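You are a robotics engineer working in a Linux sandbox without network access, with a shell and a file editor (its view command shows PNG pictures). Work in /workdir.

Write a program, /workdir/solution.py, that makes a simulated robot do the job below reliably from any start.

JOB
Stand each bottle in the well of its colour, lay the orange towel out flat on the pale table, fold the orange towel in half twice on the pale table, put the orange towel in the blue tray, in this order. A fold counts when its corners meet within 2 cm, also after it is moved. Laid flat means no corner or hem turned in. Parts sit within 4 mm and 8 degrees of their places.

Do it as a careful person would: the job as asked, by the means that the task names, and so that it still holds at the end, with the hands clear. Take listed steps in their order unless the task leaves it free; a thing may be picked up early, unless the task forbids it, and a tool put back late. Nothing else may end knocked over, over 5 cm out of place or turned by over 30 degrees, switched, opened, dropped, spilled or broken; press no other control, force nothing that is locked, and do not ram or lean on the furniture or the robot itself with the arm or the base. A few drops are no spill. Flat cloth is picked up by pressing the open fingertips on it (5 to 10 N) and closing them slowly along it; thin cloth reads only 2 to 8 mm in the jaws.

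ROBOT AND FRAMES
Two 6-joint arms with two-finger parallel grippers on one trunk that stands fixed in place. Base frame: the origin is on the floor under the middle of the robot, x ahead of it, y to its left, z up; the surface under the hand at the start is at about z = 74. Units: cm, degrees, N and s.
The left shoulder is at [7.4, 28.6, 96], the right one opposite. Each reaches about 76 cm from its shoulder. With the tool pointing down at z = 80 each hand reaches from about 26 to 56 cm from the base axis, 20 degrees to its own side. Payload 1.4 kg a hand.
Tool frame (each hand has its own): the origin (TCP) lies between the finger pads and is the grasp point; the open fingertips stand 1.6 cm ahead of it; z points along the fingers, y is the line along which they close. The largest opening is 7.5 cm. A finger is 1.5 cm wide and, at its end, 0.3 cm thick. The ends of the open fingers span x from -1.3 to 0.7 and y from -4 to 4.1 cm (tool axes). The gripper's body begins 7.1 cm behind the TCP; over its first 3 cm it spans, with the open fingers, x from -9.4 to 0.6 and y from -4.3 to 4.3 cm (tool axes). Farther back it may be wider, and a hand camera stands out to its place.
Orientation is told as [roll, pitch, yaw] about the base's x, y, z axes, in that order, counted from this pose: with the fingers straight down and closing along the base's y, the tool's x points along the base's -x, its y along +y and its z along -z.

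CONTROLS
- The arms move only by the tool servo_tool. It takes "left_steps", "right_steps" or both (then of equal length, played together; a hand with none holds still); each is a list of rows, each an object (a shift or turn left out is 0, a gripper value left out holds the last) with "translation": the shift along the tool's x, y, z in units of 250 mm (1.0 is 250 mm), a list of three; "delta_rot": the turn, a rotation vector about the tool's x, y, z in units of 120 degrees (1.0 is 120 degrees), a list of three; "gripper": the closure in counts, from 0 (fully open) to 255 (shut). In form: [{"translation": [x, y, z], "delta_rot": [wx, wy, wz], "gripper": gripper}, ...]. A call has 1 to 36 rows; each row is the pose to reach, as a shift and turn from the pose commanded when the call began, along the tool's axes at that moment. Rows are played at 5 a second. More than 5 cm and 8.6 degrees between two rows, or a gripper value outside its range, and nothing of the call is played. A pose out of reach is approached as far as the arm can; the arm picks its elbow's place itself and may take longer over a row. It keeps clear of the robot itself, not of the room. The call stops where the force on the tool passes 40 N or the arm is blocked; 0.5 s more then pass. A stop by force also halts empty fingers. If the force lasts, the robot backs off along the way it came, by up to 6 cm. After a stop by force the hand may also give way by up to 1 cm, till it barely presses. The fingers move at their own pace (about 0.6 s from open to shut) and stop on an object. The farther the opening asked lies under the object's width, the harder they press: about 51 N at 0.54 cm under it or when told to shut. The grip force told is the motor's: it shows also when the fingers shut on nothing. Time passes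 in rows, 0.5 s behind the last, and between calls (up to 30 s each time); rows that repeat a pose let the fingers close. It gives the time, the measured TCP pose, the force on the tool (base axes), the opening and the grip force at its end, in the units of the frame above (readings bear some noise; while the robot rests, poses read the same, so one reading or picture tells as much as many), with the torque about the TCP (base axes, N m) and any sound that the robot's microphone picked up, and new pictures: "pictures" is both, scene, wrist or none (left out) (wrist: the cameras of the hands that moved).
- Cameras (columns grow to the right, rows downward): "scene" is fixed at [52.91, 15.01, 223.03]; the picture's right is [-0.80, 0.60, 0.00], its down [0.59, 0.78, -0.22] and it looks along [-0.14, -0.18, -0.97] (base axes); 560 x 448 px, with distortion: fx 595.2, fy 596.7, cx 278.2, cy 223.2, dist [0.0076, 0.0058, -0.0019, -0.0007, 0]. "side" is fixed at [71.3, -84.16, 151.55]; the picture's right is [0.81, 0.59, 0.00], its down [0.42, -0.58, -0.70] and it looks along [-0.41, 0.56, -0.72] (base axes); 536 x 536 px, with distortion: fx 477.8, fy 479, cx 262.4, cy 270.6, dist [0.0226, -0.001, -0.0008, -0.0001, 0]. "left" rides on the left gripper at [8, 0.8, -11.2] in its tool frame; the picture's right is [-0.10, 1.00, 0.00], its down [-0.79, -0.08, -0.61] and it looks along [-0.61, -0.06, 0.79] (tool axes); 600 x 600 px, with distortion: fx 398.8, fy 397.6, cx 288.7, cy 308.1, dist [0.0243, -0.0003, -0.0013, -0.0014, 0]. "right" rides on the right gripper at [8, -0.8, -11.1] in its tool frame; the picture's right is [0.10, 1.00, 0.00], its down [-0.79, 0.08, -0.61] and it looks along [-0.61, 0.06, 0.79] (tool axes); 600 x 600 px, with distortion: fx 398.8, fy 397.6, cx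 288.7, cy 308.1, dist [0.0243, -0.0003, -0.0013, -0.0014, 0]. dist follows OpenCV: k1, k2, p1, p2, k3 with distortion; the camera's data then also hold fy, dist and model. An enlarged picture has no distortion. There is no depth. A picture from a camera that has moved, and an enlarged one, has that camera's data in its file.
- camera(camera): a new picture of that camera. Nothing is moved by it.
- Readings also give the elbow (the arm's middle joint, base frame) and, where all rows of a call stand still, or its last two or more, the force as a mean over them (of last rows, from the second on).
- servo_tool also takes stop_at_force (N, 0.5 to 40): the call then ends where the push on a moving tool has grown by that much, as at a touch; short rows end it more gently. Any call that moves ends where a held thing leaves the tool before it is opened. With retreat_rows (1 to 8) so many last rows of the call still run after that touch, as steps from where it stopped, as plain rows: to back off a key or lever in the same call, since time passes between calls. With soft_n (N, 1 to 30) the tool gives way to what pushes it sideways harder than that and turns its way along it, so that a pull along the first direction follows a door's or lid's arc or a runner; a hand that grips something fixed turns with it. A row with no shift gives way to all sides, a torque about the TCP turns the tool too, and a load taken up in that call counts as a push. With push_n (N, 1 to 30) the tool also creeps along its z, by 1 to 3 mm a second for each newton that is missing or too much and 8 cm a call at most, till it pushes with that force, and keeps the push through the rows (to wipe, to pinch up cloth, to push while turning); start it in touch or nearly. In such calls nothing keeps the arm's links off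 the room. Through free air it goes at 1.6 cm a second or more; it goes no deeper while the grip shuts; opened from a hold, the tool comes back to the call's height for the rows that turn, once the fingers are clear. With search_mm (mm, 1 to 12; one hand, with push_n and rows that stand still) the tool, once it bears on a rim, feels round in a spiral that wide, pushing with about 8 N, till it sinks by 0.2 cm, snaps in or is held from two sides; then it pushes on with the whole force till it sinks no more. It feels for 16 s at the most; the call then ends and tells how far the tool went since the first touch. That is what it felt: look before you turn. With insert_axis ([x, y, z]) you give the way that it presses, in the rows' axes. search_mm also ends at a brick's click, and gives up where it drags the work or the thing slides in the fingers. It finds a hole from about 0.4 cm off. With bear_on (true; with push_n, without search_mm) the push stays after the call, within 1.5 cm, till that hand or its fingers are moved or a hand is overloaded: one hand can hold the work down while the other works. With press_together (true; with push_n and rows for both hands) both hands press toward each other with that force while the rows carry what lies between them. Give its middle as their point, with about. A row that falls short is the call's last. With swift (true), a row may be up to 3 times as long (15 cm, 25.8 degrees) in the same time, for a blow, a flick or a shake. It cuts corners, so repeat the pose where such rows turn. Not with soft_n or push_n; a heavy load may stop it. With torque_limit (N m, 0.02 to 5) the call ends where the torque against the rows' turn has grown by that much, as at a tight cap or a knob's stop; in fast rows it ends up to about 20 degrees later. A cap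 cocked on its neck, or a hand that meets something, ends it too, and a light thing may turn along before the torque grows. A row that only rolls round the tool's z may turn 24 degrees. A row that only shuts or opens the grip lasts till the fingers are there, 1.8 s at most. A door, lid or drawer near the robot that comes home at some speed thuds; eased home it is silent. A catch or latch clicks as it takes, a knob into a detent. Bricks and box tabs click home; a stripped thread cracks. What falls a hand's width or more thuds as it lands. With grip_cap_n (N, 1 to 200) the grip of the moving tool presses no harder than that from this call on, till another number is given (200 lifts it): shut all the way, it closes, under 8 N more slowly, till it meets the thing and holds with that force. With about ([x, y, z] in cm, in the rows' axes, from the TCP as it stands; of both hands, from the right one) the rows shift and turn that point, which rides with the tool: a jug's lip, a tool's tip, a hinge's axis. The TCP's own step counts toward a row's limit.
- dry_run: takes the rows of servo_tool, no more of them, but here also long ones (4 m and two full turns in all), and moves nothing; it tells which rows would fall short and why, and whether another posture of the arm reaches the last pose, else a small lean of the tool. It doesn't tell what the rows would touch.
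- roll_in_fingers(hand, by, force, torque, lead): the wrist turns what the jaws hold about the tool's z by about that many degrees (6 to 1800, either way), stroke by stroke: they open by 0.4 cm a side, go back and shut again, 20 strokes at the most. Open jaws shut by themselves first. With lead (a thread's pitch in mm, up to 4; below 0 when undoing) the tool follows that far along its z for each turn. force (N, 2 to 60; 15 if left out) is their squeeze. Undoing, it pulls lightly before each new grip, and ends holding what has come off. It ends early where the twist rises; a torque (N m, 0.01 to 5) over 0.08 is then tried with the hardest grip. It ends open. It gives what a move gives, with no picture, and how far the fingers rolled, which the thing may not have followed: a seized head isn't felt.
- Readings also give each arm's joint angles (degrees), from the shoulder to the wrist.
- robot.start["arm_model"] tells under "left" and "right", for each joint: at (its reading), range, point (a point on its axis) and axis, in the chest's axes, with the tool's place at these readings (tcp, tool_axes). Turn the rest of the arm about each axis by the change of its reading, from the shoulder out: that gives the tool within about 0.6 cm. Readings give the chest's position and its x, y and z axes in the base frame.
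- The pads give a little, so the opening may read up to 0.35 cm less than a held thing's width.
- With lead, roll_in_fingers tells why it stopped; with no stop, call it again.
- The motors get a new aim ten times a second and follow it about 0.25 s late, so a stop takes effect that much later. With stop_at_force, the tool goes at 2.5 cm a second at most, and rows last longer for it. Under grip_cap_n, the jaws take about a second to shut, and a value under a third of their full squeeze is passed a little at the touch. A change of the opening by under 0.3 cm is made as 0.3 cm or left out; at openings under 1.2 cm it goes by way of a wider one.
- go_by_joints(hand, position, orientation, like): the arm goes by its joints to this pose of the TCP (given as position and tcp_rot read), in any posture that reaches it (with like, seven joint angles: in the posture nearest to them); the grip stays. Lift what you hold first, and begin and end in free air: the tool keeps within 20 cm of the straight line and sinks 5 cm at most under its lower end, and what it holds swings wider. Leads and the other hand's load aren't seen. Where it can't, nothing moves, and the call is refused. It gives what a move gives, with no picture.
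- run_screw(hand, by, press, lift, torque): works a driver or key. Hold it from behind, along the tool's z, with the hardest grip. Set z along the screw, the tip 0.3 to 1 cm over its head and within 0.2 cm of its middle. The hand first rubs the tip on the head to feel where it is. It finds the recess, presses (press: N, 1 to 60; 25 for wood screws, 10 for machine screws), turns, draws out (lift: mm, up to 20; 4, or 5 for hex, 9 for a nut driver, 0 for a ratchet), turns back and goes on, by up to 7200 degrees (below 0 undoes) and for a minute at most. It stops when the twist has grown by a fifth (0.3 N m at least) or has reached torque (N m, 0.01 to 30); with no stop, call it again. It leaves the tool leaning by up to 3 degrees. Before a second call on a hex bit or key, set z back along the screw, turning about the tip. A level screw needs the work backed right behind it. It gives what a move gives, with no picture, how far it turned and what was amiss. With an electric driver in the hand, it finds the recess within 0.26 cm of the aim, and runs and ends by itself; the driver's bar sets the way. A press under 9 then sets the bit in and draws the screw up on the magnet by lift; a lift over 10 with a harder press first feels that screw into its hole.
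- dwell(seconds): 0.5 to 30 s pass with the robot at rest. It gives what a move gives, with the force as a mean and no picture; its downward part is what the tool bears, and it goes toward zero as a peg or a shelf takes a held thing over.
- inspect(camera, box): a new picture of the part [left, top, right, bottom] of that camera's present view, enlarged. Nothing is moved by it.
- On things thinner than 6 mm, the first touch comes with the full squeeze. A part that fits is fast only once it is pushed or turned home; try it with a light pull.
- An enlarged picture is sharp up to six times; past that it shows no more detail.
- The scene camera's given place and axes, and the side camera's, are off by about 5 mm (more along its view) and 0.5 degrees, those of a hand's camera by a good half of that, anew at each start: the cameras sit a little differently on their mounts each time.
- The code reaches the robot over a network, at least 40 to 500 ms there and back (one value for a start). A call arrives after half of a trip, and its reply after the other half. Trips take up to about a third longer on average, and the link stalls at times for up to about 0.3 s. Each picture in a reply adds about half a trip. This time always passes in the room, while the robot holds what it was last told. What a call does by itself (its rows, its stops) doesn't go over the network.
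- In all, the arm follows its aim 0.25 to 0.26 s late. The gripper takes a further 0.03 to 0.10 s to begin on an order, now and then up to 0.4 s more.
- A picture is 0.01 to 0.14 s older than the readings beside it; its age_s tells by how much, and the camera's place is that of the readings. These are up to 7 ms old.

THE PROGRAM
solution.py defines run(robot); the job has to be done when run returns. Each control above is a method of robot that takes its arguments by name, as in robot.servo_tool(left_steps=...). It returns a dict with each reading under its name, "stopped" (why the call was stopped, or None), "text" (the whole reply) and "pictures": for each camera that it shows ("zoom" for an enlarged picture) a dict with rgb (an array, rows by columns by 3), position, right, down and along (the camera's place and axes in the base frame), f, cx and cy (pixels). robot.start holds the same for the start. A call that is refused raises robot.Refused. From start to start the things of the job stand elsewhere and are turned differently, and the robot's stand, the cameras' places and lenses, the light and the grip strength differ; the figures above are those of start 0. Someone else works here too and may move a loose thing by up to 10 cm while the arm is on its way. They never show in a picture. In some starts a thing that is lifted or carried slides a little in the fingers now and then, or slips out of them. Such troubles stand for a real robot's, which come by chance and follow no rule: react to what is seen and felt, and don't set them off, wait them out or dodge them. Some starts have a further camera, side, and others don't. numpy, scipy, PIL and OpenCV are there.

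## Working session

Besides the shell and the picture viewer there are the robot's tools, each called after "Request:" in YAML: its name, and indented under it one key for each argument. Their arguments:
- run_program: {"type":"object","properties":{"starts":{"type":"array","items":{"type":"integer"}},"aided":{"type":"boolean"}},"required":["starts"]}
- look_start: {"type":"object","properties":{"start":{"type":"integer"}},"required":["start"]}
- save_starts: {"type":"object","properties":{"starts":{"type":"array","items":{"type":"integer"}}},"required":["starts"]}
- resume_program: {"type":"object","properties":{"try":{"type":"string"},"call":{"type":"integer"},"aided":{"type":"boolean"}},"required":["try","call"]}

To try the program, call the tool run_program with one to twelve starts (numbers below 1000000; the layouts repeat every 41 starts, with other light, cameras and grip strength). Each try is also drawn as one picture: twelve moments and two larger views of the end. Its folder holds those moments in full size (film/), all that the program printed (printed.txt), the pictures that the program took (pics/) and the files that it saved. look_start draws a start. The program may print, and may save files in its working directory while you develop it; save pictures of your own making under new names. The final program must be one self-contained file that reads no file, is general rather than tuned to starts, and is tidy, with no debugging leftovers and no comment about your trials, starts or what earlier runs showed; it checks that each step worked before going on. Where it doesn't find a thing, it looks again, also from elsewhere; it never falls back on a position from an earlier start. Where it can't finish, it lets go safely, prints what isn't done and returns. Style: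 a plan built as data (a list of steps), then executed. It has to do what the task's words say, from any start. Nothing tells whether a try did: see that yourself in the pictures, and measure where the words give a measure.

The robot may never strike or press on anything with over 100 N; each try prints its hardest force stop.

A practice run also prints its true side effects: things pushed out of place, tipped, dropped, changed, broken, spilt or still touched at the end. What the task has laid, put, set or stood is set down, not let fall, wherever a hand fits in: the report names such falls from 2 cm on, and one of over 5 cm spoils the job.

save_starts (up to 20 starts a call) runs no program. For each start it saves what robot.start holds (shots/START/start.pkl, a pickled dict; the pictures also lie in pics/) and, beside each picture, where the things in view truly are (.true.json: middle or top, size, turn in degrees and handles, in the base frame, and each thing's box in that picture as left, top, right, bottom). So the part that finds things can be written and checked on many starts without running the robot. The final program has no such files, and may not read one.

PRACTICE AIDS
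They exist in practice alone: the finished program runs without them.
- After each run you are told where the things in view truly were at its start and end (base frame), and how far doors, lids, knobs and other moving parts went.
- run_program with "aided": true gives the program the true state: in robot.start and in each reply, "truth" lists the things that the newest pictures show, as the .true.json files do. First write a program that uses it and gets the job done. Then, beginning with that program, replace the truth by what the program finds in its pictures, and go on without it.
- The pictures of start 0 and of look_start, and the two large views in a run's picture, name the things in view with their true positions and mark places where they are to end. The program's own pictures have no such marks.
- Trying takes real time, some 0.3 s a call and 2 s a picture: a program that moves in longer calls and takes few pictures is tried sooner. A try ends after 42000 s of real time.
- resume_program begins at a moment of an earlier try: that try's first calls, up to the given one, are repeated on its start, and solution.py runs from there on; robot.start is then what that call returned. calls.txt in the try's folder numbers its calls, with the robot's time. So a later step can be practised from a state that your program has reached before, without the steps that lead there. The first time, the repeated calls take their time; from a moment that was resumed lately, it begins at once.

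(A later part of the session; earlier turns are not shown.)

```bash
cd /workdir/dev && cat > dry3.py <<'E'
from dry2 import *
def gap(pl,pr):
    a=balls('left',pl);b=balls('right',pr)
    M=norm(a[0][:,None]-b[0])-a[1][:,None]-b[1];u,v=np.unravel_index(M.argmin(),M.shape);return round(float(M.min()),1),a[2][u],b[2][v]
for h in HANDS:
    fail=[];ok=[]
    for k,w,r,t in D:
        if k!='both': continue
        i,why=first(t,h)
        g=lambda j: gap(Pose(w[h][0][j],w[h][1][j]),Pose(*r['right'])) if h=='left' else gap(Pose(*r['left']),Pose(w[h][0][j],w[h][1][j]))
        if 'other' in why: fail.append(g(i))
        ok.append(min(g(j) for j in range(i or 36)))
    print(h,sorted(fail)[::-1][:12],np.percentile([f[0] for f in fail],[10,50,90]));print(sorted(ok)[:6])
top=[];front=[]
for k,w,r,t in D:
    h=list(w)[0];i,why=first(t,h)
    if k=='body' and 'body' in why:
        P=Pose(w[h][0][i],w[h][1][i]);c,rr,n,_=balls(h,P);d=box_distance(c-[0,0,82],np.array([17,42.5,3]))-rr;j=d.argmin()
        if d[j]<1.3: (top if c[j,0]<15.5 else front).append(np.r_[c[j,0]-rr[j],c[j,2]-rr[j],rr[j],c[j,1]])
print(np.percentile(np.array(top)[:,1],[10,50,90]));f=np.array(front);f=f[(f[:,2]<.8)&(abs(f[:,3])<40)];print(f[f[:,1].argsort()][:,:2].round(1).tolist())
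E
python3 dry3.py
```

```text
left [(22.3, 'body', 'finger'), (21.9, 'cam', 'finger'), (20.6, 'body', 'finger'), (20.5, 'body', 'finger'), (20.1, 'finger', 'body'), (19.6, 'finger', 'finger'), (19.6, 'cam', 'finger'), (19.5, 'body', 'finger'), (19.3, 'finger', 'finger'), (19.2, 'body', 'finger'), (19.1, 'body', 'finger'), (19.0, 'finger', 'finger')] [-0.6  9.1 19.1]
[(-4.0, 'body', 'motor'), (-4.0, 'body', 'wrist'), (-4.0, 'motor', 'finger'), (-3.3, 'finger', 'motor'), (-2.9, 'motor', 'finger'), (-2.5, 'body', 'body')]
right [(31.1, 'finger', 'finger'), (29.1, 'finger', 'finger'), (29.1, 'finger', 'cam'), (29.0, 'finger', 'finger'), (26.5, 'finger', 'cam'), (26.2, 'finger', 'finger'), (25.5, 'finger', 'cam'), (25.4, 'finger', 'cam'), (25.3, 'finger', 'body'), (25.2, 'body', 'body'), (24.9, 'finger', 'body'), (24.5, 'finger', 'finger')] [10.42 17.8  25.44]
[(-0.2, 'finger', 'cam'), (1.8, 'body', 'finger'), (2.3, 'finger', 'body'), (2.4, 'body', 'body'), (2.8, 'finger', 'cam'), (2.9, 'finger', 'wrist')]
[84.52 85.72 85.87]
[[16.2, 79.1], [15.9, 79.4], [17.1, 79.8], [16.2, 80.2], [15.5, 80.9], [16.1, 82.1], [16.1, 82.7], [16.2, 82.8], [16.1, 83.0], [15.6, 83.1], [16.2, 83.1], [15.4, 83.3], [15.7, 83.3], [16.0, 83.4], [16.0, 83.5], [16.3, 83.5], [16.0, 83.6], [16.1, 83.6], [16.2, 83.6], [16.5, 83.7], [16.9, 83.8], [16.0, 83.8], [15.6, 83.8], [16.3, 83.8], [16.3, 83.9], [15.8, 83.9], [15.7, 83.9], [15.7, 83.9], [16.0, 84.0], [16.6, 84.0], [15.9, 84.1], [15.9, 84.1], [16.2, 84.1], [16.2, 84.1], [16.6, 84.1], [16.8, 84.1], [16.0, 84.2], [16.0, 84.2], [16.1, 84.2], [16.2, 84.2], [16.1, 84.2], [16.8, 84.2], [16.0, 84.2], [16.6, 84.2], [16.2, 84.2], [16.0, 84.2], [16.5, 84.3], [16.1, 84.4], [16.2, 84.5], [16.5, 84.5], [16.2, 84.5], [16.3, 84.5], [16.1, 84.5], [16.3, 84.6], [15.9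, 84.6], [16.3, 84.6], [15.6, 84.7], [15.6, 84.8], [18.1, 84.8], [16.1, 84.8], [15.6, 84.9], [16.5, 85.0], [16.1, 85.0], [15.6, 85.1], [16.4, 85.1], [16.0, 85.1], [16.6, 85.2], [16.3, 85.2], [16.2, 85.4], [15.7, 85.5], [16.9, 85.7], [15.7, 85.7]]
```

```bash
cd /workdir && python3 - <<'E'
import re
s=open('src/p1_base.py').read()
# split the calibration and resting parts off into their own files
i=s.index('# ---------------------------------------------------------------- keeping out of the picture')
j=s.index('# ---------------------------------------------------------------- calibration')
base,cal=s[:i],s[j:]
base=base.replace('''PLATE_FRONT, PLATE_TOP, PLATE_BOTTOM, PLATE_HALF_WIDTH = 17.0, 85.0, 79.0, 42.5
''','''TRAVEL_Z = 88.0
''')
base=base.replace('''def attitude(yaw, lean=0.0, spin=0.0):
    """Tool axes: the fingers lean from straight down toward yaw, spun about themselves."""
    return turn("ZYZ", [yaw, -lean, spin]) @ FINGERS_DOWN
''','''def attitude(yaw, lean=0.0, side=0.0):
    """Axes of a tool turned by yaw, whose fingers lean toward yaw and to the left of that."""
    yaw, lean, side = np.broadcast_arrays(yaw, lean, side)
    return (turn_by(yaw[..., None] * UP) @ turn_by(np.stack([side, -lean, 0 * yaw], -1))
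            @ FINGERS_DOWN)


def yaw_of(R):
    M = R @ FINGERS_DOWN
    return np.degrees(np.arctan2(M[..., 1, 0] - M[..., 0, 1], M[..., 0, 0] + M[..., 1, 1]))


def combinations(*values):
    return np.array(list(itertools.product(*values)), float).T
''')
base=base.replace('''def placed(pose, points):
    return pose.p + np.asarray(points, float) @ pose.R.T
''','''def placed(pose, points):
    return pose.p + np.asarray(points, float) @ pose.R.T


def chosen(poses, index):
    return Pose(poses.p[index], poses.R[index])


def stacked(poses):
    return Pose(*map(np.array, zip(*poses)))
''')
base=base.replace('''def box_distance(points, half):
    over = np.abs(points) - half
    return norm(np.maximum(over, 0)) + np.minimum(over.max(-1), 0)


''','')
a=base.index('    def move(self, ways');b=base.index('    def travel(self')
base=base[:a]+'''    def move(self, ways, speed=23.0, opening=None, rest=0, loaded=False, **options):
        """Lead hands through their waypoints together; gives the reason if that was cut short.

        opening is one width for all rows, or a list of widths for the first rows.
        loaded tells that the hands press or pull, and so may rest away from their aim.
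        """
        rows = self.commands(ways, speed)
        count = max(len(next(iter(rows.values()))), np.size(opening)) + rest
        rows = {hand: poses + poses[-1:] * (count - len(poses)) for hand, poses in rows.items()}
        if opening is not None:
            opening = np.pad(np.atleast_1d(opening), (0, count), "edge")
        for first in range(0, count, 36):
            part = slice(first, first + 36)
            widths = None if opening is None else opening[part]
            steps = {hand + "_steps": self.steps(hand, rows[hand][part], widths) for hand in rows}
            reply = self.call("servo_tool", **steps, **options)
            stopped = OUT_OF_REACH if OUT_OF_REACH in reply["text"] else reply["stopped"]
            for hand in rows:
                arm, goal = self.arms[hand], rows[hand][part][-1]
                dbg_move(self, hand, goal, reply, options)  #dbg
                missed = (norm(arm.read.p - goal.p) > 0.45
                          or norm(turn_vector(goal.R.T @ arm.read.R)) > 1.5)
                unturned = norm(turn_vector(goal.R.T @ arm.told.R)) < 1
                if stopped or "push_n" in options or missed and not loaded:
                    arm.told = Pose(arm.read.p, goal.R if options and unturned else arm.read.R)
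                else:
                    arm.told = goal
            if stopped:
                return stopped
        return None

'''+base[b:]
base=base.replace('''class Rig:
''','''OUT_OF_REACH = "out of reach"


class Rig:
''')
base=base.replace('''        rows = {hand: [] for hand in ways}
        now = {hand: self.arms[hand].aim for hand in ways}

        def told(hand, goal, count):
            arm = self.arms[hand]
            way = arm.between(now[hand], goal, np.linspace(0, 1, count + 1))
            return forward(hand, arm.joints_for(way))
''','''        rows = {hand: [] for hand in ways}
        now = {hand: self.arms[hand].told for hand in ways}

        def told(hand, goal, count):
            arm = self.arms[hand]
            return arm.between(now[hand], forward(hand, arm.joints_for(goal)),
                               np.linspace(0, 1, count + 1))
''').replace('''            for hand, goal, leg in zip(ways, goals, legs):
                rows[hand] += [Pose(p, R) for p, R in zip(leg.p[1:], leg.R[1:])]
                now[hand] = goal
''','''            for hand, leg in zip(ways, legs):
                rows[hand] += [Pose(p, R) for p, R in zip(leg.p[1:], leg.R[1:])]
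                now[hand] = rows[hand][-1]
''')
open('src/p1_base.py','w').write(base)
cal=cal.replace('''# Reach from the shoulder, swing toward the middle, height, lean and spin of the hands.
CALIBRATION_STATIONS = [(29, 30, 94, -5, 55), (45, 20, 92, -8, 45),''','''# Reach from the shoulder, swing toward the middle, height, lean and spin of the hands.
CALIBRATION_STATIONS = [(29, 30, 94, -5, 55), (41, 20, 91, -6, 45),''')
cal=cal.replace("attitude(-side * swing, lean, side * spin))]","attitude(-side * swing, lean) @ turn(\"z\", -side * spin))]")
cal=cal.replace('''    stacked = {hand: [Pose(*map(np.array, zip(*poses))) for poses in zip(*pairs)]
               for hand, pairs in sightings.items() if pairs}''','''    known = {hand: [stacked(poses) for poses in zip(*pairs)]
             for hand, pairs in sightings.items() if pairs}''').replace('hand in stacked','hand in known').replace('stacked[hand]','known[hand]')
open('src/p3_calibrate.py','w').write(cal)
E
cat > src/p2_reach.py <<'E'
# ---------------------------------------------------------------- reaching past things

Box = namedtuple("Box", "pose half rounding")


def ball(centre, radius):
    return Box(Pose(centre, np.eye(3)), np.zeros(3), radius)


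def box_distance(box, points):
    over = np.abs(local(box.pose, points)) - box.half
    return norm(np.maximum(over, 0)) + np.minimum(over.max(-1), 0) - box.rounding


# The plate that bears the arms, and the mast between them.
OWN_BODY = [Box(Pose(np.array([0.0, 0.0, 82.5]), np.eye(3)), np.array([16.7, 42.5, 3.7]), 0.0),
            Box(Pose(np.array([-6.0, 0.0, 125.0]), np.eye(3)), np.array([4.0, 3.0, 40.0]), 2.0)]
ARM_RADIUS = 4.6
# Distance from the fingertip, and the finger's breadth and thickness there.
FINGER_SHAPE = [(0.15, 1.5, 0.3), (1, 1.9, 0.45), (2, 2.4, 0.7), (3, 3.5, 1), (4, 4.8, 1.4),
                (5.5, 7, 2.2)]
# Balls (x, y, z, radius) for the gripper's body, its motor, the wrist and the camera.
HAND_BULK = ([(x, y, -7.4, 1.5) for x in (-0.8, -4.4, -8) for y in (-3.1, 0, 3.1)]
             + [(-4.4, 0, -11.5, 3.3), (*WRIST, 3.5), (4, 0, -11.5, 1.5), (8.9, 0, -12.3, 2.3)])


def arm_balls(hand, poses, opening=None):
    """Centres and radii of balls that stand for a hand and, the last six, for its forearm.

    Without an opening, the fingers are drawn coarsely.
    """
    fingers = [(0, 0, 0.3, 1.3), (-1, 0, -3, 2.4)] if opening is None else [
        (0.7 - thick / 2 - share * (broad - thick), side * (opening + thick) / 2,
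         FINGERTIP[2] - back, thick / 2)
        for back, broad, thick in FINGER_SHAPE for share in (0, 0.5, 1) for side in (-1, 1)]
    balls = np.array(fingers + HAND_BULK, float)
    elbow, end, _, _ = skeleton(hand, inverse(hand, poses))
    centres = poses.p[..., None, :] + balls[:, :3] @ np.swapaxes(poses.R, -1, -2)
    return (np.concatenate([centres, np.linspace(end, elbow, 6, axis=-2)], -2),
            np.r_[balls[:, 3], [3.8] * 6])


def clearance(hand, poses, obstacles, opening=None, other=None):
    """For each pose, the least gap to the table, the obstacles, the robot and the other hand."""
    centres, radii = arm_balls(hand, poses, opening)
    gaps = [box_distance(box, centres) - radii for box in OWN_BODY + obstacles]
    gaps.append((centres[..., 2] - TABLE_Z - radii)[..., -6 - len(HAND_BULK):])
    near = centres[..., :-6, :] - shoulder(hand)
    for link in (centres[..., -1:, :] - shoulder(hand), -10 * UP):
        share = np.clip((near * link).sum(-1) / (link * link).sum(-1), 0, 1)
        gaps.append(norm(near - share[..., None] * link) - ARM_RADIUS - radii[:-6])
    if other is not None:
        centres, radii = arm_balls(hand, poses)
        others, sizes = arm_balls(opposite(hand), other)
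        gaps.append((norm(centres[..., None, :] - others) - sizes).min(-1) - radii - 2.5)
    return np.min([gap.min(-1) for gap in gaps], axis=0)


def opposite(hand):
    return "right" if hand == "left" else "left"


def awkwardness(rig, hand, poses, obstacles, opening=None, other=None):
    """A cost for each pose that rises near obstacles and the joints' ends, to infinity."""
    slack = rig.arms[hand].slack(poses)
    cost = np.where(slack > 1.5, 4 * np.clip(1 - slack / 14, 0, 1) ** 2, np.inf)
    fit = np.isfinite(cost)
    if fit.any():
        gap = clearance(hand, chosen(poses, fit), obstacles, opening, other)
        cost[fit] += np.where(gap > 0.15, 5 * np.clip(1 - gap / 2.5, 0, 1) ** 2, np.inf)
    return cost


def swing(hand, a, b, count=3):
    """Waypoints from pose a to pose b, with all joints turning evenly."""
    return [forward(hand, q)
            for q in np.linspace(inverse(hand, a), inverse(hand, b), count + 1)[1:]]


def route(rig, hand, goal, obstacles):
    """Four waypoints that take a raised hand to a raised goal, clear of the obstacles."""
    arm = rig.arms[hand]
    straight = arm.between(arm.aim, goal, [0.25, 0.5, 0.75, 1])
    ends = inverse(hand, stacked([arm.aim, goal]))
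    ahead = forward(hand, [ends[:, 0].mean(), 12, 96, 62, 0, ends[:, 5].mean()])
    ways = [swing(hand, arm.aim, goal, 4), [chosen(straight, k) for k in range(4)],
            swing(hand, arm.aim, ahead, 2) + swing(hand, ahead, goal, 2)]

    def room(way):
        poses = stacked([pose for a, b in zip([arm.aim] + way, way) for pose in swing(hand, a, b)])
        sag = poses.p[:, 2].min() - min(arm.aim.p[2], goal.p[2])
        return min(clearance(hand, poses, obstacles, arm.opening).min(), 3 + sag, 1.5)

    return max(ways, key=room)


def approach(rig, goals, obstacles, **options):
    """Take raised hands to raised goals: together, or else one after the other."""
    def ways(hands):
        return {hand: route(rig, hand, goals[hand], obstacles) for hand in hands}

    stopped = rig.move(ways(goals), **options)
    if stopped == OUT_OF_REACH and len(goals) > 1:
        for hand in (*goals, *goals):
            stopped = rig.move(ways([hand]), **options)
    if stopped or any(norm(rig.arms[hand].pose.p - goals[hand].p) > 2 for hand in goals):
        raise Trouble(stopped or "the arms are in each other's way")


def raise_hands(rig, obstacles, hands=tuple(HANDS)):
    """Draw low hands up to the height at which they pass over everything."""
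    ways = {}
    for hand in hands:
        arm = rig.arms[hand]
        rise = TRAVEL_Z - placed(arm.aim, FINGERTIP)[2]
        if rise > 1:
            shift = at_height(combinations((-6, -3, 0, 3, 6), (-6, -3, 0, 3, 6)).T, rise)
            turns = np.tile(arm.aim.R, (len(shift), 1, 1))
            cost = norm(shift[:, :2]) + sum(np.minimum(awkwardness(
                rig, hand, Pose(arm.aim.p + share * shift, turns), obstacles, arm.opening), 30)
                for share in (0.3, 0.6, 1))
            ways[hand] = [shifted(arm.aim, shift[cost.argmin()])]
    if ways and rig.move(ways):
        for hand, way in ways.items():
            rig.move({hand: way})


# Joint angles that hold an arm over the robot's own plate, or folded back behind it.
RESTING = {
    "left": [(-60, -3, 103, 70, 0, 0), (-85, -3, 103, 70, 0, 0), (-10, -55, 135, -60, 0, 0)],
    "right": [(-50, -3, 103, 70, 0, 0), (-90, -3, 103, 70, 0, 0), (-115, -3, 103, 70, 0, 0)],
}


def hidden_by(hand, pose, eye, points):
    """Which points an arm in this pose hides from the eye."""
    centres, radii = arm_balls(hand, pose)
    centres = np.vstack([centres, np.linspace(centres[-1], shoulder(hand), 6)]) - eye
    widths = np.arcsin(np.minimum((np.r_[radii, [ARM_RADIUS] * 6] + 1.5) / norm(centres), 1))
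    return (unit(points - eye) @ unit(centres).T > np.cos(widths)).any(-1)


def clear_view(rig, points, hands=tuple(HANDS)):
    """Rest those arms that hide any of these points from the scene camera; they must be raised."""
    ways = {}
    for hand in hands:
        now = inverse(hand, rig.arms[hand].aim)
        best = min([now] + RESTING[hand], key=lambda q: 1e-4 * np.abs(now - q).max()
                   + hidden_by(hand, forward(hand, q), rig.scene.pose.p, points).mean())
        if best is not now:
            ways[hand] = route(rig, hand, forward(hand, best), [])
    if ways:
        rig.travel(ways)


E
tail -3 runs/006_start22/calls.txt; python3 - <<'E'
import sys; sys.path.insert(0,'/workdir/dev')
from common import *
for k,v in truth(22).items(): print(v)
E
```

```text
69 124.7 s servo_tool
70 124.8 s inspect
71 125.0 s camera
{'name': 'white bottle holder', 'centre': [39.7, 33.8, 76.3], 'size': [24.4, 5.6, 2.8], 'yaw': 101.0, 'tilt': 4, 'foot_top_z': [74.0, 78.6], 'box': [431, 209, 602, 314]}
{'name': 'green treatment bottle', 'centre': [32.6, 8.0, 78.9], 'size': [2.9, 2.9, 8.0], 'yaw': -40.0, 'tilt': 0, 'foot_top_z': [74.9, 82.9], 'box': [280, 197, 313, 254]}
{'name': 'blue treatment bottle', 'centre': [30.3, 32.9, 78.9], 'size': [2.9, 2.9, 8.0], 'yaw': 127.0, 'tilt': 0, 'foot_top_z': [74.9, 82.9], 'box': [551, 137, 603, 192]}
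{'name': 'yellow treatment bottle', 'centre': [30.7, 22.9, 78.9], 'size': [2.9, 2.9, 8.0], 'yaw': 11.0, 'tilt': 0, 'foot_top_z': [74.9, 82.9], 'box': [437, 158, 497, 214]}
{'name': 'purple treatment bottle', 'centre': [42.0, 14.0, 78.9], 'size': [2.9, 2.9, 8.0], 'yaw': -60.0, 'tilt': 0, 'foot_top_z': [74.9, 82.9], 'box': [347, 275, 382, 335]}
{'name': 'red treatment bottle', 'centre': [23.6, 14.7, 75.4], 'size': [2.9, 2.9, 8.0], 'yaw': 90.0, 'tilt': 90, 'foot_top_z': [73.6, 77.2], 'box': [346, 44, 382, 155]}
{'name': 'orange towel', 'centre': [42.7, -13.0, 76.3], 'corners': [[34.4, -2.7, 75.8], [33.2, -24.0, 74.3], [49.8, -18.8, 75.6], [49.1, -1.0, 75.5]], 'top_z': 80.8, 'own_corners': [[52.0, -13.4, 74.3], [46.7, -2.8, 74.3], [36.7, -0.6, 77.9], [33.2, -24.0, 74.3]], 'lies_open': 0.27, 'box': [-6, 224, 241, 371]}
{'name': 'pale table', 'top': [55.0, -29.2, 74.0], 'size': [156.5, 78.4], 'yaw': 90.0}
{'name': 'towel tray', 'top': [44.6, -51.5, 74.4], 'size': [23.4, 32.4], 'yaw': -110.0}
{'name': 'small project board', 'centre': [37.1, 20.6, 74.4], 'size': [26.0, 19.0, 0.9], 'yaw': -90.0, 'tilt': 0, 'foot_top_z': [74.0, 74.9], 'box': [287, 119, 585, 323]}
{'name': 'blue tray', 'centre': [44.6, -51.5, 75.7], 'size': [24.0, 33.0, 3.5], 'yaw': -110.0, 'tilt': 0, 'foot_top_z': [74.0, 77.5]}
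```

```bash
cd /workdir
cat > src/p6_cloth.py <<'E'
# ---------------------------------------------------------------- handling cloth

PINCH_OPENING = 4.5
PINCH_DEPTH = 0.45
EMPTY_JAWS = 0.1

# A place on the cloth, and the bearing of the line along which the fingers close there.
Pinch = namedtuple("Pinch", "point across")


def pinch_posture(rig, hand, pinch, obstacles, other, freedom):
    """The cost and the pose of the best way to pinch; freedom tells how far the jaws may turn."""
    off, flip, lean = combinations(range(-75, 76, 15), (90, -90), range(-30, 41, 10))
    R = attitude(pinch.across + flip + off, lean)
    cost = (off / freedom) ** 2 + (lean / 25) ** 2
    for z in (TABLE_Z, TABLE_Z + 7, TRAVEL_Z):
        fit = np.isfinite(cost)
        if fit.any():
            beside = other and shifted(other, max(z - other.p[2], 0) * UP)
            cost[fit] += awkwardness(rig, hand, tip_pose(at_height(pinch.point, z), R[fit]),
                                     obstacles, PINCH_OPENING, beside) / 2
    return cost.min(), tip_pose(at_height(pinch.point, TABLE_Z), R[cost.argmin()])


def plan_pinches(rig, pinches, obstacles, freedom=20.0):
    """The cost and the poses for one or two pinches, each given to the hand that suits it."""
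    plans = []
    for hands in itertools.permutations(HANDS, len(pinches)):
        poses, costs = {}, {}
        for hand, pinch in list(zip(hands, pinches)) * len(pinches):
            costs[hand], poses[hand] = pinch_posture(rig, hand, pinch, obstacles,
                                                     poses.get(opposite(hand)), freedom)
        plans.append((sum(costs.values()), poses))
    return min(plans, key=lambda plan: plan[0])


def lifted(poses, height):
    return {hand: [shifted(pose, height * UP)] for hand, pose in poses.items()}


def hover(rig, poses, obstacles):
    approach(rig, {hand: way[0] for hand, way in lifted(poses, TRAVEL_Z - TABLE_Z).items()},
             obstacles, opening=PINCH_OPENING)


def pinch_cloth(rig, poses):
    """From above: press the open fingertips on the cloth, close them along it and lift it."""
    rig.travel(lifted(poses, 2.5), opening=PINCH_OPENING)
    rig.travel(lifted(poses, -PINCH_DEPTH), speed=5, loaded=True)
    rig.set_jaws(poses, [*np.linspace(PINCH_OPENING, 1.3, 6)[1:], 0], loaded=True)
    rig.travel(lifted(poses, 4), speed=8)
    check_hold(rig, poses)


def check_hold(rig, hands):
    for hand in hands:
        if rig.arms[hand].opening < EMPTY_JAWS:
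            raise Trouble(f"the {hand} hand holds no cloth")


def carry(rig, tips, yaws, obstacles, ends=None, **options):
    """Lead fingertips through their points, the hands turned about as yaws tells.

    ends may give the tool axes that the hands are to have at their last points.
    """
    off, lean, side = combinations(range(-75, 76, 25), range(-90, 91, 15), range(-90, 91, 15))
    off, lean, side = np.array([off, lean, side])[:, np.hypot(lean, side) <= 100]
    poses = {hand: arm.aim for hand, arm in rig.arms.items()}
    ways = {hand: [] for hand in tips}
    for points in zip(*tips.values()):
        before = {hand: inverse(hand, poses[hand]) for hand in tips}
        poses.update({hand: tip_pose(tip, poses[hand].R) for hand, tip in zip(tips, points)})
        for hand, tip in zip(tips, points):
            if ends and len(ways[hand]) == len(tips[hand]) - 1:
                poses[hand] = tip_pose(tip, ends[hand])
            else:
                choice = tip_pose(tip, attitude(yaws[hand] + off, lean, side))
                cost = ((off / 40) ** 2 + (lean ** 2 + side ** 2) / 60 ** 2
                        + (norm(inverse(hand, choice) - before[hand]) / 90) ** 2
                        + awkwardness(rig, hand, choice, obstacles, other=poses[opposite(hand)]))
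                if np.isinf(cost.min()):
                    raise Trouble(f"the {hand} hand cannot reach {np.round(tip)}")
                poses[hand] = chosen(choice, cost.argmin())
            ways[hand].append(poses[hand])
    stopped = rig.move(ways, loaded=len(tips) > 1, **options)
    if stopped and (stopped == OUT_OF_REACH or "stop_at_force" not in options):
        raise Trouble(stopped)
    check_hold(rig, tips)


def let_go(rig, hands, obstacles):
    rig.set_jaws(hands, [1.5, 2.5, 3.5], loaded=True)
    raise_hands(rig, obstacles, hands)


E
cat > dev/mkres.py <<'E'
import sys,pickle,base64
b=base64.b64encode(open(f'/workdir/runs/{sys.argv[1]}/cal.pkl','rb').read()).decode()
open('/workdir/src/res.py','w').write(f'''
import base64
def resumed_rig(robot):
    cal=pickle.loads(base64.b64decode({b!r}))
    start=dict(robot.dwell(seconds=0.5));start['pictures']={{}}
    for c in ('left','right','scene'):
        o=robot.camera(camera=c);start['pictures'][c]=o['pictures'][c];_take_truth(o)
    class Proxy:
        def __getattr__(self,k): return start if k=='start' else getattr(robot,k)
    rig=Rig(Proxy());_S['n']=4
    for h,a in rig.arms.items(): a.errors=cal['errors'][h]
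    rig.scene.pose=Pose(*cal['scene']);rig.balance=cal['balance'];save_cal(rig)
    return rig
''')
E
cat > src/t3.py <<'E'
AREA=np.array([[18,-42,74],[72,-42,74],[72,15,74],[18,15,74.]])
def corners(rig,side=True):
    rig.look(AREA)
    if side: rig.call('camera',camera='side')
    t=truth('orange towel');dbg('towel',{k:v for k,v in t.items() if k not in('name','box','corners')});return np.array(t['own_corners'])
def true_obstacles():
    o=[]
    for n,t in _S['truth'].items():
        if 'foot_top_z' in t and t['tilt']<20: o.append(Box(Pose(np.array(t['centre']),turn('z',t['yaw'])),np.array(t['size'])/2,0.))
    return o
def fold(rig,held,free,L,O):
    c=corners(rig)
    a,b=c[held[0]],c[held[1]];e=unit(at_height(b-a,0));d=np.cross(UP,e);d*=np.sign(d@(c[free[0]]-a))
    cost,poses=plan_pinches(rig,[Pinch(a+1.6*e+1.8*d,bearing(e)),Pinch(b-1.6*e+1.8*d,bearing(e))],O);dbg('cost',cost,{h:(yaw_of(p.R),p.R[:,2]) for h,p in poses.items()})
    hover(rig,poses,O)
    pinch_cloth(rig,poses)
    for h in poses: rig.hand_view(h)
    base={h:placed(p,FINGERTIP) for h,p in poses.items()};yaws={h:yaw_of(p.R) for h,p in poses.items()}
    def path(*sh): return {h:[base[h]+s*d+z*UP for s,z in sh] for h in base}
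    carry(rig,path((L*.3,L*.45),(L*.45,L*.8),(L*.4,L+2),(0,L+2)),yaws,O,speed=14,rest=3);corners(rig)
    carry(rig,path((0,L-1),(L/4,L*.75-2),(L/2,L/2-2)),yaws,O,speed=10);c=corners(rig)
    a,b=c[free[0]],c[free[1]];e=unit(at_height(b-a,0));d2=np.cross(UP,e);d=d2*np.sign(d2@d)
    base=dict(zip(poses,(at_height(a+1.6*e+1.8*d,74),at_height(b-1.6*e+1.8*d,74))))
    carry(rig,path((L/4,L/4+3),(1,4),(0,1.5)),yaws,O,speed=10);corners(rig)
    let_go(rig,tuple(poses),O);clear_view(rig,Grid((20,-35),(52,5),4).points().reshape(-1,3));corners(rig)
def run(robot):
    rig=resumed_rig(robot);O=true_obstacles();yc=-14
    try:
        def path(*xz): return {h:[np.array([x,yc+13.4*s,z]) for x,z in xz] for h,s in HANDS.items()}
        yaws={h:yaw_of(a.aim.R) for h,a in rig.arms.items()}
        carry(rig,path((52,123),(68,122)),yaws,O,speed=12,rest=3)
        carry(rig,path((68,118),(56,107),(44,96),(33,85.5),(24,77),(22,75)),yaws,O,speed=12)
        let_go(rig,HANDS,O);clear_view(rig,Grid((20,-35),(52,5),4).points().reshape(-1,3))
        fold(rig,(1,0),(2,3),45,O)
        c=np.array(truth('orange towel')['corners']);dbg(c)
    except Trouble as e: print('trouble',e)
E
python3 dev/mkres.py 006_start22 && python3 dev/build.py res t3 && cd dev && cat > fake.py <<'E'
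# offline stand-in for the robot: ideal servo, no physics
from sol import *
import sol,pickle
from common import load
class Fake:
    class Refused(Exception): pass
    def __init__(s,start): s.start=load(start);s.r={k:v for k,v in s.start.items() if k!='pictures'};s.t=0;s.hold=0.3
    def servo_tool(s,**k):
        for h in HANDS:
            st=k.get(h+'_steps')
            if not st: continue
            assert len(st)<=36
            p=np.array(s.r[h+'_position'],float);R=turn('xyz',s.r[h+'_tcp_rot'])@FINGERS_DOWN;lp,lR=p,R
            for row in st:
                q,Q=p+R@np.array(row['translation'])*25,R@turn_by(np.array(row['delta_rot'])*120)
                assert norm(q-lp)<5 and norm(turn_vector(lR.T@Q))<8.6,(norm(q-lp),norm(turn_vector(lR.T@Q)))
                j=inverse(h,Pose(q,Q));sl=np.minimum(j-JOINT_RANGE[:,0],JOINT_RANGE[:,1]-j).min();cl=clearance(h,Pose(q,Q),[],4.)
                if sl<-.5 or cl<-.2: print('  !!',h,q,j,'slack %.1f clear %.1f'%(sl,cl))
                lp,lR=q,Q
                if 'gripper' in row: s.r[h+'_grip_width']=max(s.hold,7.5*(1-row['gripper']/255))
            s.r[h+'_position']=lp;s.r[h+'_tcp_rot']=Rotation.from_matrix(lR@FINGERS_DOWN).as_euler('xyz',degrees=True);n=len(st)
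        s.t+=n/5+.5
        return dict(s.r,stopped=None,text='',time=s.t)
E
python3 - <<'E'
from fake import *
import time
f=Fake(22);rig=Rig(f);O=[];yc=-14
def path(*xz): return {h:[np.array([x,yc+13.4*s,z]) for x,z in xz] for h,s in HANDS.items()}
yaws={'left':-40,'right':0}
t=time.time()
carry(rig,path((38,125),(52,123),(68,122)),yaws,O,speed=12,rest=3)
carry(rig,path((68,118),(56,107),(44,96),(33,85.5),(24,77),(22,75)),yaws,O,speed=12);print(time.time()-t,f.t)
let_go(rig,HANDS,O);clear_view(rig,Grid((20,-35),(52,5),4).points().reshape(-1,3));print(time.time()-t,f.t)
cost,poses=plan_pinches(rig,[Pinch(np.array([23,-.6,74]),90),Pinch(np.array([23,-27.4,74]),90)],O);print(cost,{h:(yaw_of(p.R),p.R[:,2]) for h,p in poses.items()},time.time()-t)
hover(rig,poses,O);pinch_cloth(rig,poses);print(time.time()-t,f.t)
base={h:placed(p,FINGERTIP) for h,p in poses.items()};yaws={h:yaw_of(p.R) for h,p in poses.items()};L=45;d=heading(0)
def path(*sh): return {h:[base[h]+s*d+z*UP for s,z in sh] for h in base}
carry(rig,path((L*.3,L*.45),(L*.45,L*.8),(L*.4,L+2),(0,L+2)),yaws,O,speed=14,rest=3)
carry(rig,path((0,L-1),(L/4,L*.75-2),(L/2,L/2-2)),yaws,O,speed=10)
carry(rig,path((L/4,L/4+3),(1,4),(0,1.5)),yaws,O,speed=10);print(time.time()-t,f.t)
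E
```

```text
954 lines
0.3765096664428711 13.0
0.47142577171325684 17.3
1.3386745280599595 {'left': (np.float64(0.0), array([-0.34,  0.  , -0.94])), 'right': (np.float64(0.0), array([-0.34,  0.  , -0.94]))} 0.5588407516479492
0.6201632022857666 24.800000000000004
1.0139219760894775 39.7
```

```bash
cd /workdir && python3 - <<'E'
s=open('src/t3.py').read()
s=s.replace("def fold(rig,held,free,L,O):\n    c=corners(rig)\n","def fold(rig,held,free,L,O,get=lambda c:c):\n    c=get(corners(rig,False))\n")
s=s.replace("speed=10);c=corners(rig)\n","speed=10);c=get(corners(rig))\n")
s=s.replace("        c=np.array(truth('orange towel')['corners']);dbg(c)\n","""        c=np.array(truth('orange towel')['own_corners']);d=np.cross(unit(at_height(c[1]+c[2]-c[0]-c[3],0)),UP)
        def get(c):
            a,b=(c[1]+c[2])/2,(c[0]+c[3])/2
            return np.array([a,a+21.8*d,b,b+21.8*d])
        fold(rig,(0,1),(2,3),30,O,get)
""")
open('src/t3.py','w').write(s)
E
python3 dev/build.py res t3; sed -n 58,62p runs/006_start22/calls.txt
```

```text
958 lines
58 104.6 s servo_tool
59 107.7 s servo_tool
60 107.8 s inspect
61 108.1 s camera
62 111.4 s servo_tool
```

Request:
resume_program:
  try: "006_start22"
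  call: 59
  aided: true

```text
start 22: the program ran to its end; ended at 172 s after 37 calls; force stops 0; side effects: none; picture: runs/008_start22/film.png
truly, at the start (base frame, cm): white bottle holder middle [39.7, 33.8, 76.3], turned 101.0 degrees; green treatment bottle middle [32.6, 8.0, 78.9], turned -40.0 degrees; blue treatment bottle middle [30.3, 32.9, 78.9], turned 127.0 degrees; yellow treatment bottle middle [30.7, 22.9, 78.9], turned 11.0 degrees; purple treatment bottle middle [42.0, 14.0, 78.9], turned -60.0 degrees; red treatment bottle middle [23.6, 14.7, 75.4], turned 90.0 degrees; orange towel middle [42.7, -13.0, 76.3], its own corners [[52.0, -13.4, 74.3], [46.7, -2.8, 74.3], [36.7, -0.6, 77.9], [33.2, -24.0, 74.3]], 27% lying open; pale table top [55.0, -29.2, 74.0], turned 90.0 degrees; towel tray top [44.6, -51.5, 74.4], turned -110.0 degrees; small project board middle [37.1, 20.6, 74.4], turned -90.0 degrees; blue tray middle [44.6, -51.5, 75.7], turned -110.0 degrees
truly, at the end (base frame, cm): white bottle holder middle [39.7, 33.8, 76.3], turned 101.0 degrees; green treatment bottle middle [32.6, 8.0, 78.9], turned -40.0 degrees; blue treatment bottle middle [30.3, 32.9, 78.9], turned 127.0 degrees; yellow treatment bottle middle [30.7, 22.9, 78.9], turned 11.0 degrees; purple treatment bottle middle [42.0, 14.0, 78.9], turned -60.0 degrees; red treatment bottle middle [23.6, 14.7, 75.4], turned 90.0 degrees; orange towel middle [38.3, -14.3, 74.4], its own corners [[23.2, -27.9, 76.6], [22.5, 0.2, 76.5], [60.1, 0.5, 74.3], [60.1, -29.3, 74.3]], 89% lying open; pale table top [55.0, -29.2, 74.0], turned 90.0 degrees; towel tray top [44.6, -51.5, 74.4], turned -110.0 degrees; small project board middle [37.1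, 20.6, 74.4], turned -90.0 degrees
trouble the arms are in each other's way
```

```bash
cd /workdir && cut -c1-250 runs/008_start22/log.txt; python3 dev/m.py 008_start22 4 400 '*_zoom' '*_side' '0[1-9]*_left' '0[1-9]*_right'
```

```text
[5 114s]    mv l tip [ 67.95  -0.77 122.13] err [-0.03 -0.16  0.13] 1.08 F [-3.3  1.1 -1.8] w 0.25   
[5 114s]    mv r tip [ 68.38 -27.33 122.31] err [0.36 0.06 0.3 ] 0.81 F [-2.1 -0.2 -2. ] w 0.25   
[6 121s]    mv l tip [22.54 -1.65 75.05] err [ 0.53 -1.02  0.08] 3.02 F [ 2.4 -2.8  5.6] w 0.25   
[6 121s]    mv r tip [ 22.58 -27.18  74.82] err [ 0.59  0.16 -0.17] 2.51 F [0.7 3.5 4.7] w 0.25   
[7 123s]    mv l tip [22.18 -0.48 75.14] err [0.2  0.11 0.14] 0.51 F [-0.4  0.4  0.8] w 3.55   
[7 123s]    mv r tip [ 22.38 -27.81  74.81] err [ 0.44 -0.41 -0.19] 0.91 F [0.  0.  0.7] w 3.44   
[8 124s]    mv l tip [22.27 -0.16 87.65] err [ 0.31  0.42 -0.35] 0.27 F [ 1.  -2.  -1.3] w 3.55   
[8 124s]    mv r tip [ 22.28 -27.79  87.7 ] err [ 0.38 -0.39 -0.3 ] 0.62 F [ 0.8 -0.2 -1.2] w 3.44   
[9 126s]    mv l tip [18.66  7.18 98.26] err [-0.34 -0.34  0.23] 0.33 F [ 1.5 -2.3  2.2] w 3.55   
[9 126s]    mv r tip [ 22.98 -49.78  98.14] err [0.29 0.13 0.12] 0.6 F [-0.7  1.  -1.4] w 3.44   
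[10 126s] towel {'centre': [39.2, -14.0, 74.4], 'top_z': 76.5, 'own_corners': [[24.5, -27.7, 75.8], [22.4, 0.3, 76.5], [61.2, 0.7, 74.3], [61.3, -29.1, 74.3]], 'lies_open': 0.93}
[10 126s] cost 0.96 {'left': (np.float64(4.289153328819026), array([-0.34, -0.03, -0.94])), 'right': (np.float64(4.289153328819026), array([-0.17, -0.01, -0.98]))}
[11 130s]    mv l tip [24.56 -1.14 88.43] err [0.25 0.02 0.45] 0.69 F [-2.1  2.  -0.5] w 4.54   
[11 130s]    mv r tip [ 26.13 -26.06  88.35] err [-0.02 -0.08  0.36] 0.31 F [ 0.8  0.4 -0.6] w 4.45   
[12 131s]    mv l tip [24.18 -1.37 76.33] err [-0.13 -0.21 -0.18] 0.25 F [-0.3  0.6  1.5] w 4.54   
[12 131s]    mv r tip [ 26.2  -26.09  77.02] err [ 0.06 -0.11  0.54] 0.59 F [0.4 0.1 2.2] w 4.45   
[13 133s]    mv l tip [23.87 -1.49 74.46] err [-0.41 -0.28  0.86] 2.64 F [ 2.   3.3 13.3] w 4.51   
[13 133s]    mv r tip [ 25.87 -26.05  74.  ] err [-0.26 -0.08  0.42] 1.15 F [ 5.5  0.6 25.2] w 4.45   
[14 135s]    mv l tip [23.41 -2.18 74.83] err [-0.85 -0.93  1.19] 4.89 F [-0.8  0.2  1.4] w 2.6  stopped in row 3 (right hand): the held thing left the tool; the commanded pose is now the measured one 
[14 135s]    mv r tip [ 25.08 -26.01  74.35] err [-0.99 -0.06  0.71] 3.05 F [-1.1 -0.2  5.5] w 2.67  stopped in row 3 (right hand): the held thing left the tool; the commanded pose is now the measured one 
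[15 136s]    mv l tip [24.38 -0.91 77.73] err [ 0.06  0.22 -0.26] 1.03 F [ 0.7 -0.5  0.1] w 2.6   
[15 136s]    mv r tip [ 26.32 -25.94  77.69] err [ 0.16  0.04 -0.29] 1.02 F [ 1.6  1.5 -1.2] w 2.67   
[18 144s]    mv l tip [ 23.96  -1.58 120.56] err [-0.36 -0.45 -0.4 ] 1.16 F [0.9 0.  0.6] w 2.6   
[18 144s]    mv r tip [ 25.76 -26.14 120.74] err [-0.44 -0.21 -0.3 ] 0.97 F [-0.7  1.  -0.4] w 2.67   
[20 144s] towel {'centre': [38.3, -14.3, 74.4], 'top_z': 76.6, 'own_corners': [[23.2, -27.9, 76.6], [22.5, 0.2, 76.5], [60.1, 0.5, 74.3], [60.1, -29.3, 74.3]], 'lies_open': 0.89}
[21 149s]    mv l tip [46.57  0.39 94.73] err [-0.19 -0.16  0.25] 1.1 F [-3.4  2.2 -1.1] w 2.6   
[21 149s]    mv r tip [ 48.68 -24.3   94.52] err [0.07 0.   0.06] 1.35 F [-3.2 -0.7 -1.5] w 2.67   
[23 149s] towel {'centre': [38.3, -14.3, 74.4], 'top_z': 76.6, 'own_corners': [[23.2, -27.9, 76.6], [22.5, 0.2, 76.5], [60.1, 0.5, 74.3], [60.1, -29.3, 74.3]], 'lies_open': 0.89}
[24 155s]    mv l tip [62.34 -1.01 75.93] err [0.42 0.07 0.46] 1.3 F [ 3.  -1.2  0.3] w 2.6   
[24 155s]    mv r tip [ 61.98 -27.55  75.5 ] err [0.09 0.16 0.03] 0.82 F [ 4.3  0.1 -0.8] w 2.67   
[26 155s] towel {'centre': [38.3, -14.3, 74.4], 'top_z': 76.6, 'own_corners': [[23.2, -27.9, 76.6], [22.5, 0.2, 76.5], [60.1, 0.5, 74.3], [60.1, -29.3, 74.3]], 'lies_open': 0.89}
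[27 157s]    mv l tip [62.13 -0.96 75.64] err [0.23 0.12 0.17] 1.31 F [ 3.2 -2.2 -0.8] w 3.51   
[27 157s]    mv r tip [ 62.04 -27.65  75.55] err [0.18 0.06 0.09] 0.9 F [-4.  -0.3  0. ] w 3.49   
[28 158s]    mv l tip [62.11 -1.17 88.19] err [ 0.21 -0.09  0.2 ] 1.38 F [ 1.4  0.3 -1.8] w 3.51   
[28 158s]    mv r tip [ 61.66 -27.78  87.91] err [-0.16 -0.09 -0.06] 0.91 F [ 2.   0.6 -0.5] w 3.49   
[29 161s]    mv l tip [18.89  7.48 97.65] err [-0.12 -0.04 -0.37] 0.9 F [ 0.3 -2.1  0.9] w 3.51   
[29 161s]    mv r tip [ 22.64 -49.8   97.75] err [-0.09  0.08 -0.27] 0.9 F [-1.3  0.5 -1.8] w 3.49   
[31 161s] towel {'centre': [38.3, -14.3, 74.4], 'top_z': 76.6, 'own_corners': [[23.2, -27.9, 76.6], [22.5, 0.2, 76.5], [60.1, 0.5, 74.3], [60.1, -29.3, 74.3]], 'lies_open': 0.89}
[32 161s] towel {'centre': [38.3, -14.3, 74.4], 'top_z': 76.6, 'own_corners': [[23.2, -27.9, 76.6], [22.5, 0.2, 76.5], [60.1, 0.5, 74.3], [60.1, -29.3, 74.3]], 'lies_open': 0.89}
[32 161s] cost 8.48 {'right': (np.float64(90.69266134314971), array([-0.  ,  0.34, -0.94])), 'left': (np.float64(-44.307338656850284), array([ 0.46, -0.45, -0.77]))}
[33 167s]    mv r tip [44.04 -7.29 89.05] err [ 1.26 -5.98  1.06] 11.79 F [-1.6 -1.2  0. ] w 4.49   ['right hand out of reach, approached as far as the arm can: row 19 (row 19: the arm would meet the other arm; short by 2.6 cm and 5.0 degrees)']
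[33 167s]    mv l tip [59.54 -2.02 89.36] err [-1.95 -0.85  1.39] 1.71 F [-6.   2.6 -1.5] w 4.51   ['right hand out of reach, approached as far as the arm can: row 19 (row 19: the arm would meet the other arm; short by 2.6 cm and 5.0 degrees)']
[34 168s]    mv r tip [43.92 -6.62 88.93] err [ 1.12 -5.28  0.95] 10.56 F [-1.5 -1.3 -0.6] w 4.49   ['right hand out of reach, approached as far as the arm can: row 1 (row 1: the arm would meet the other arm; short by 0.7 cm and 1.0 degrees)']
[35 169s]    mv l tip [61.29 -1.09 87.8 ] err [-0.21  0.11 -0.19] 0.2 F [ 6.1 -3.2 -0.8] w 4.51   
[36 170s]    mv r tip [43.57 -5.13 88.65] err [ 0.75 -3.76  0.66] 7.18 F [-1.3 -0.8 -0.1] w 4.49   ['right hand out of reach, approached as far as the arm can: row 2 (row 2: the arm would meet the other arm; short by 1.1 cm and 2.0 degrees)']
[37 172s]    mv l tip [61.38 -1.21 87.92] err [-0.13 -0.01 -0.07] 0.2 F [-3.5  0.5 -0.4] w 4.51   
14 pictures
```

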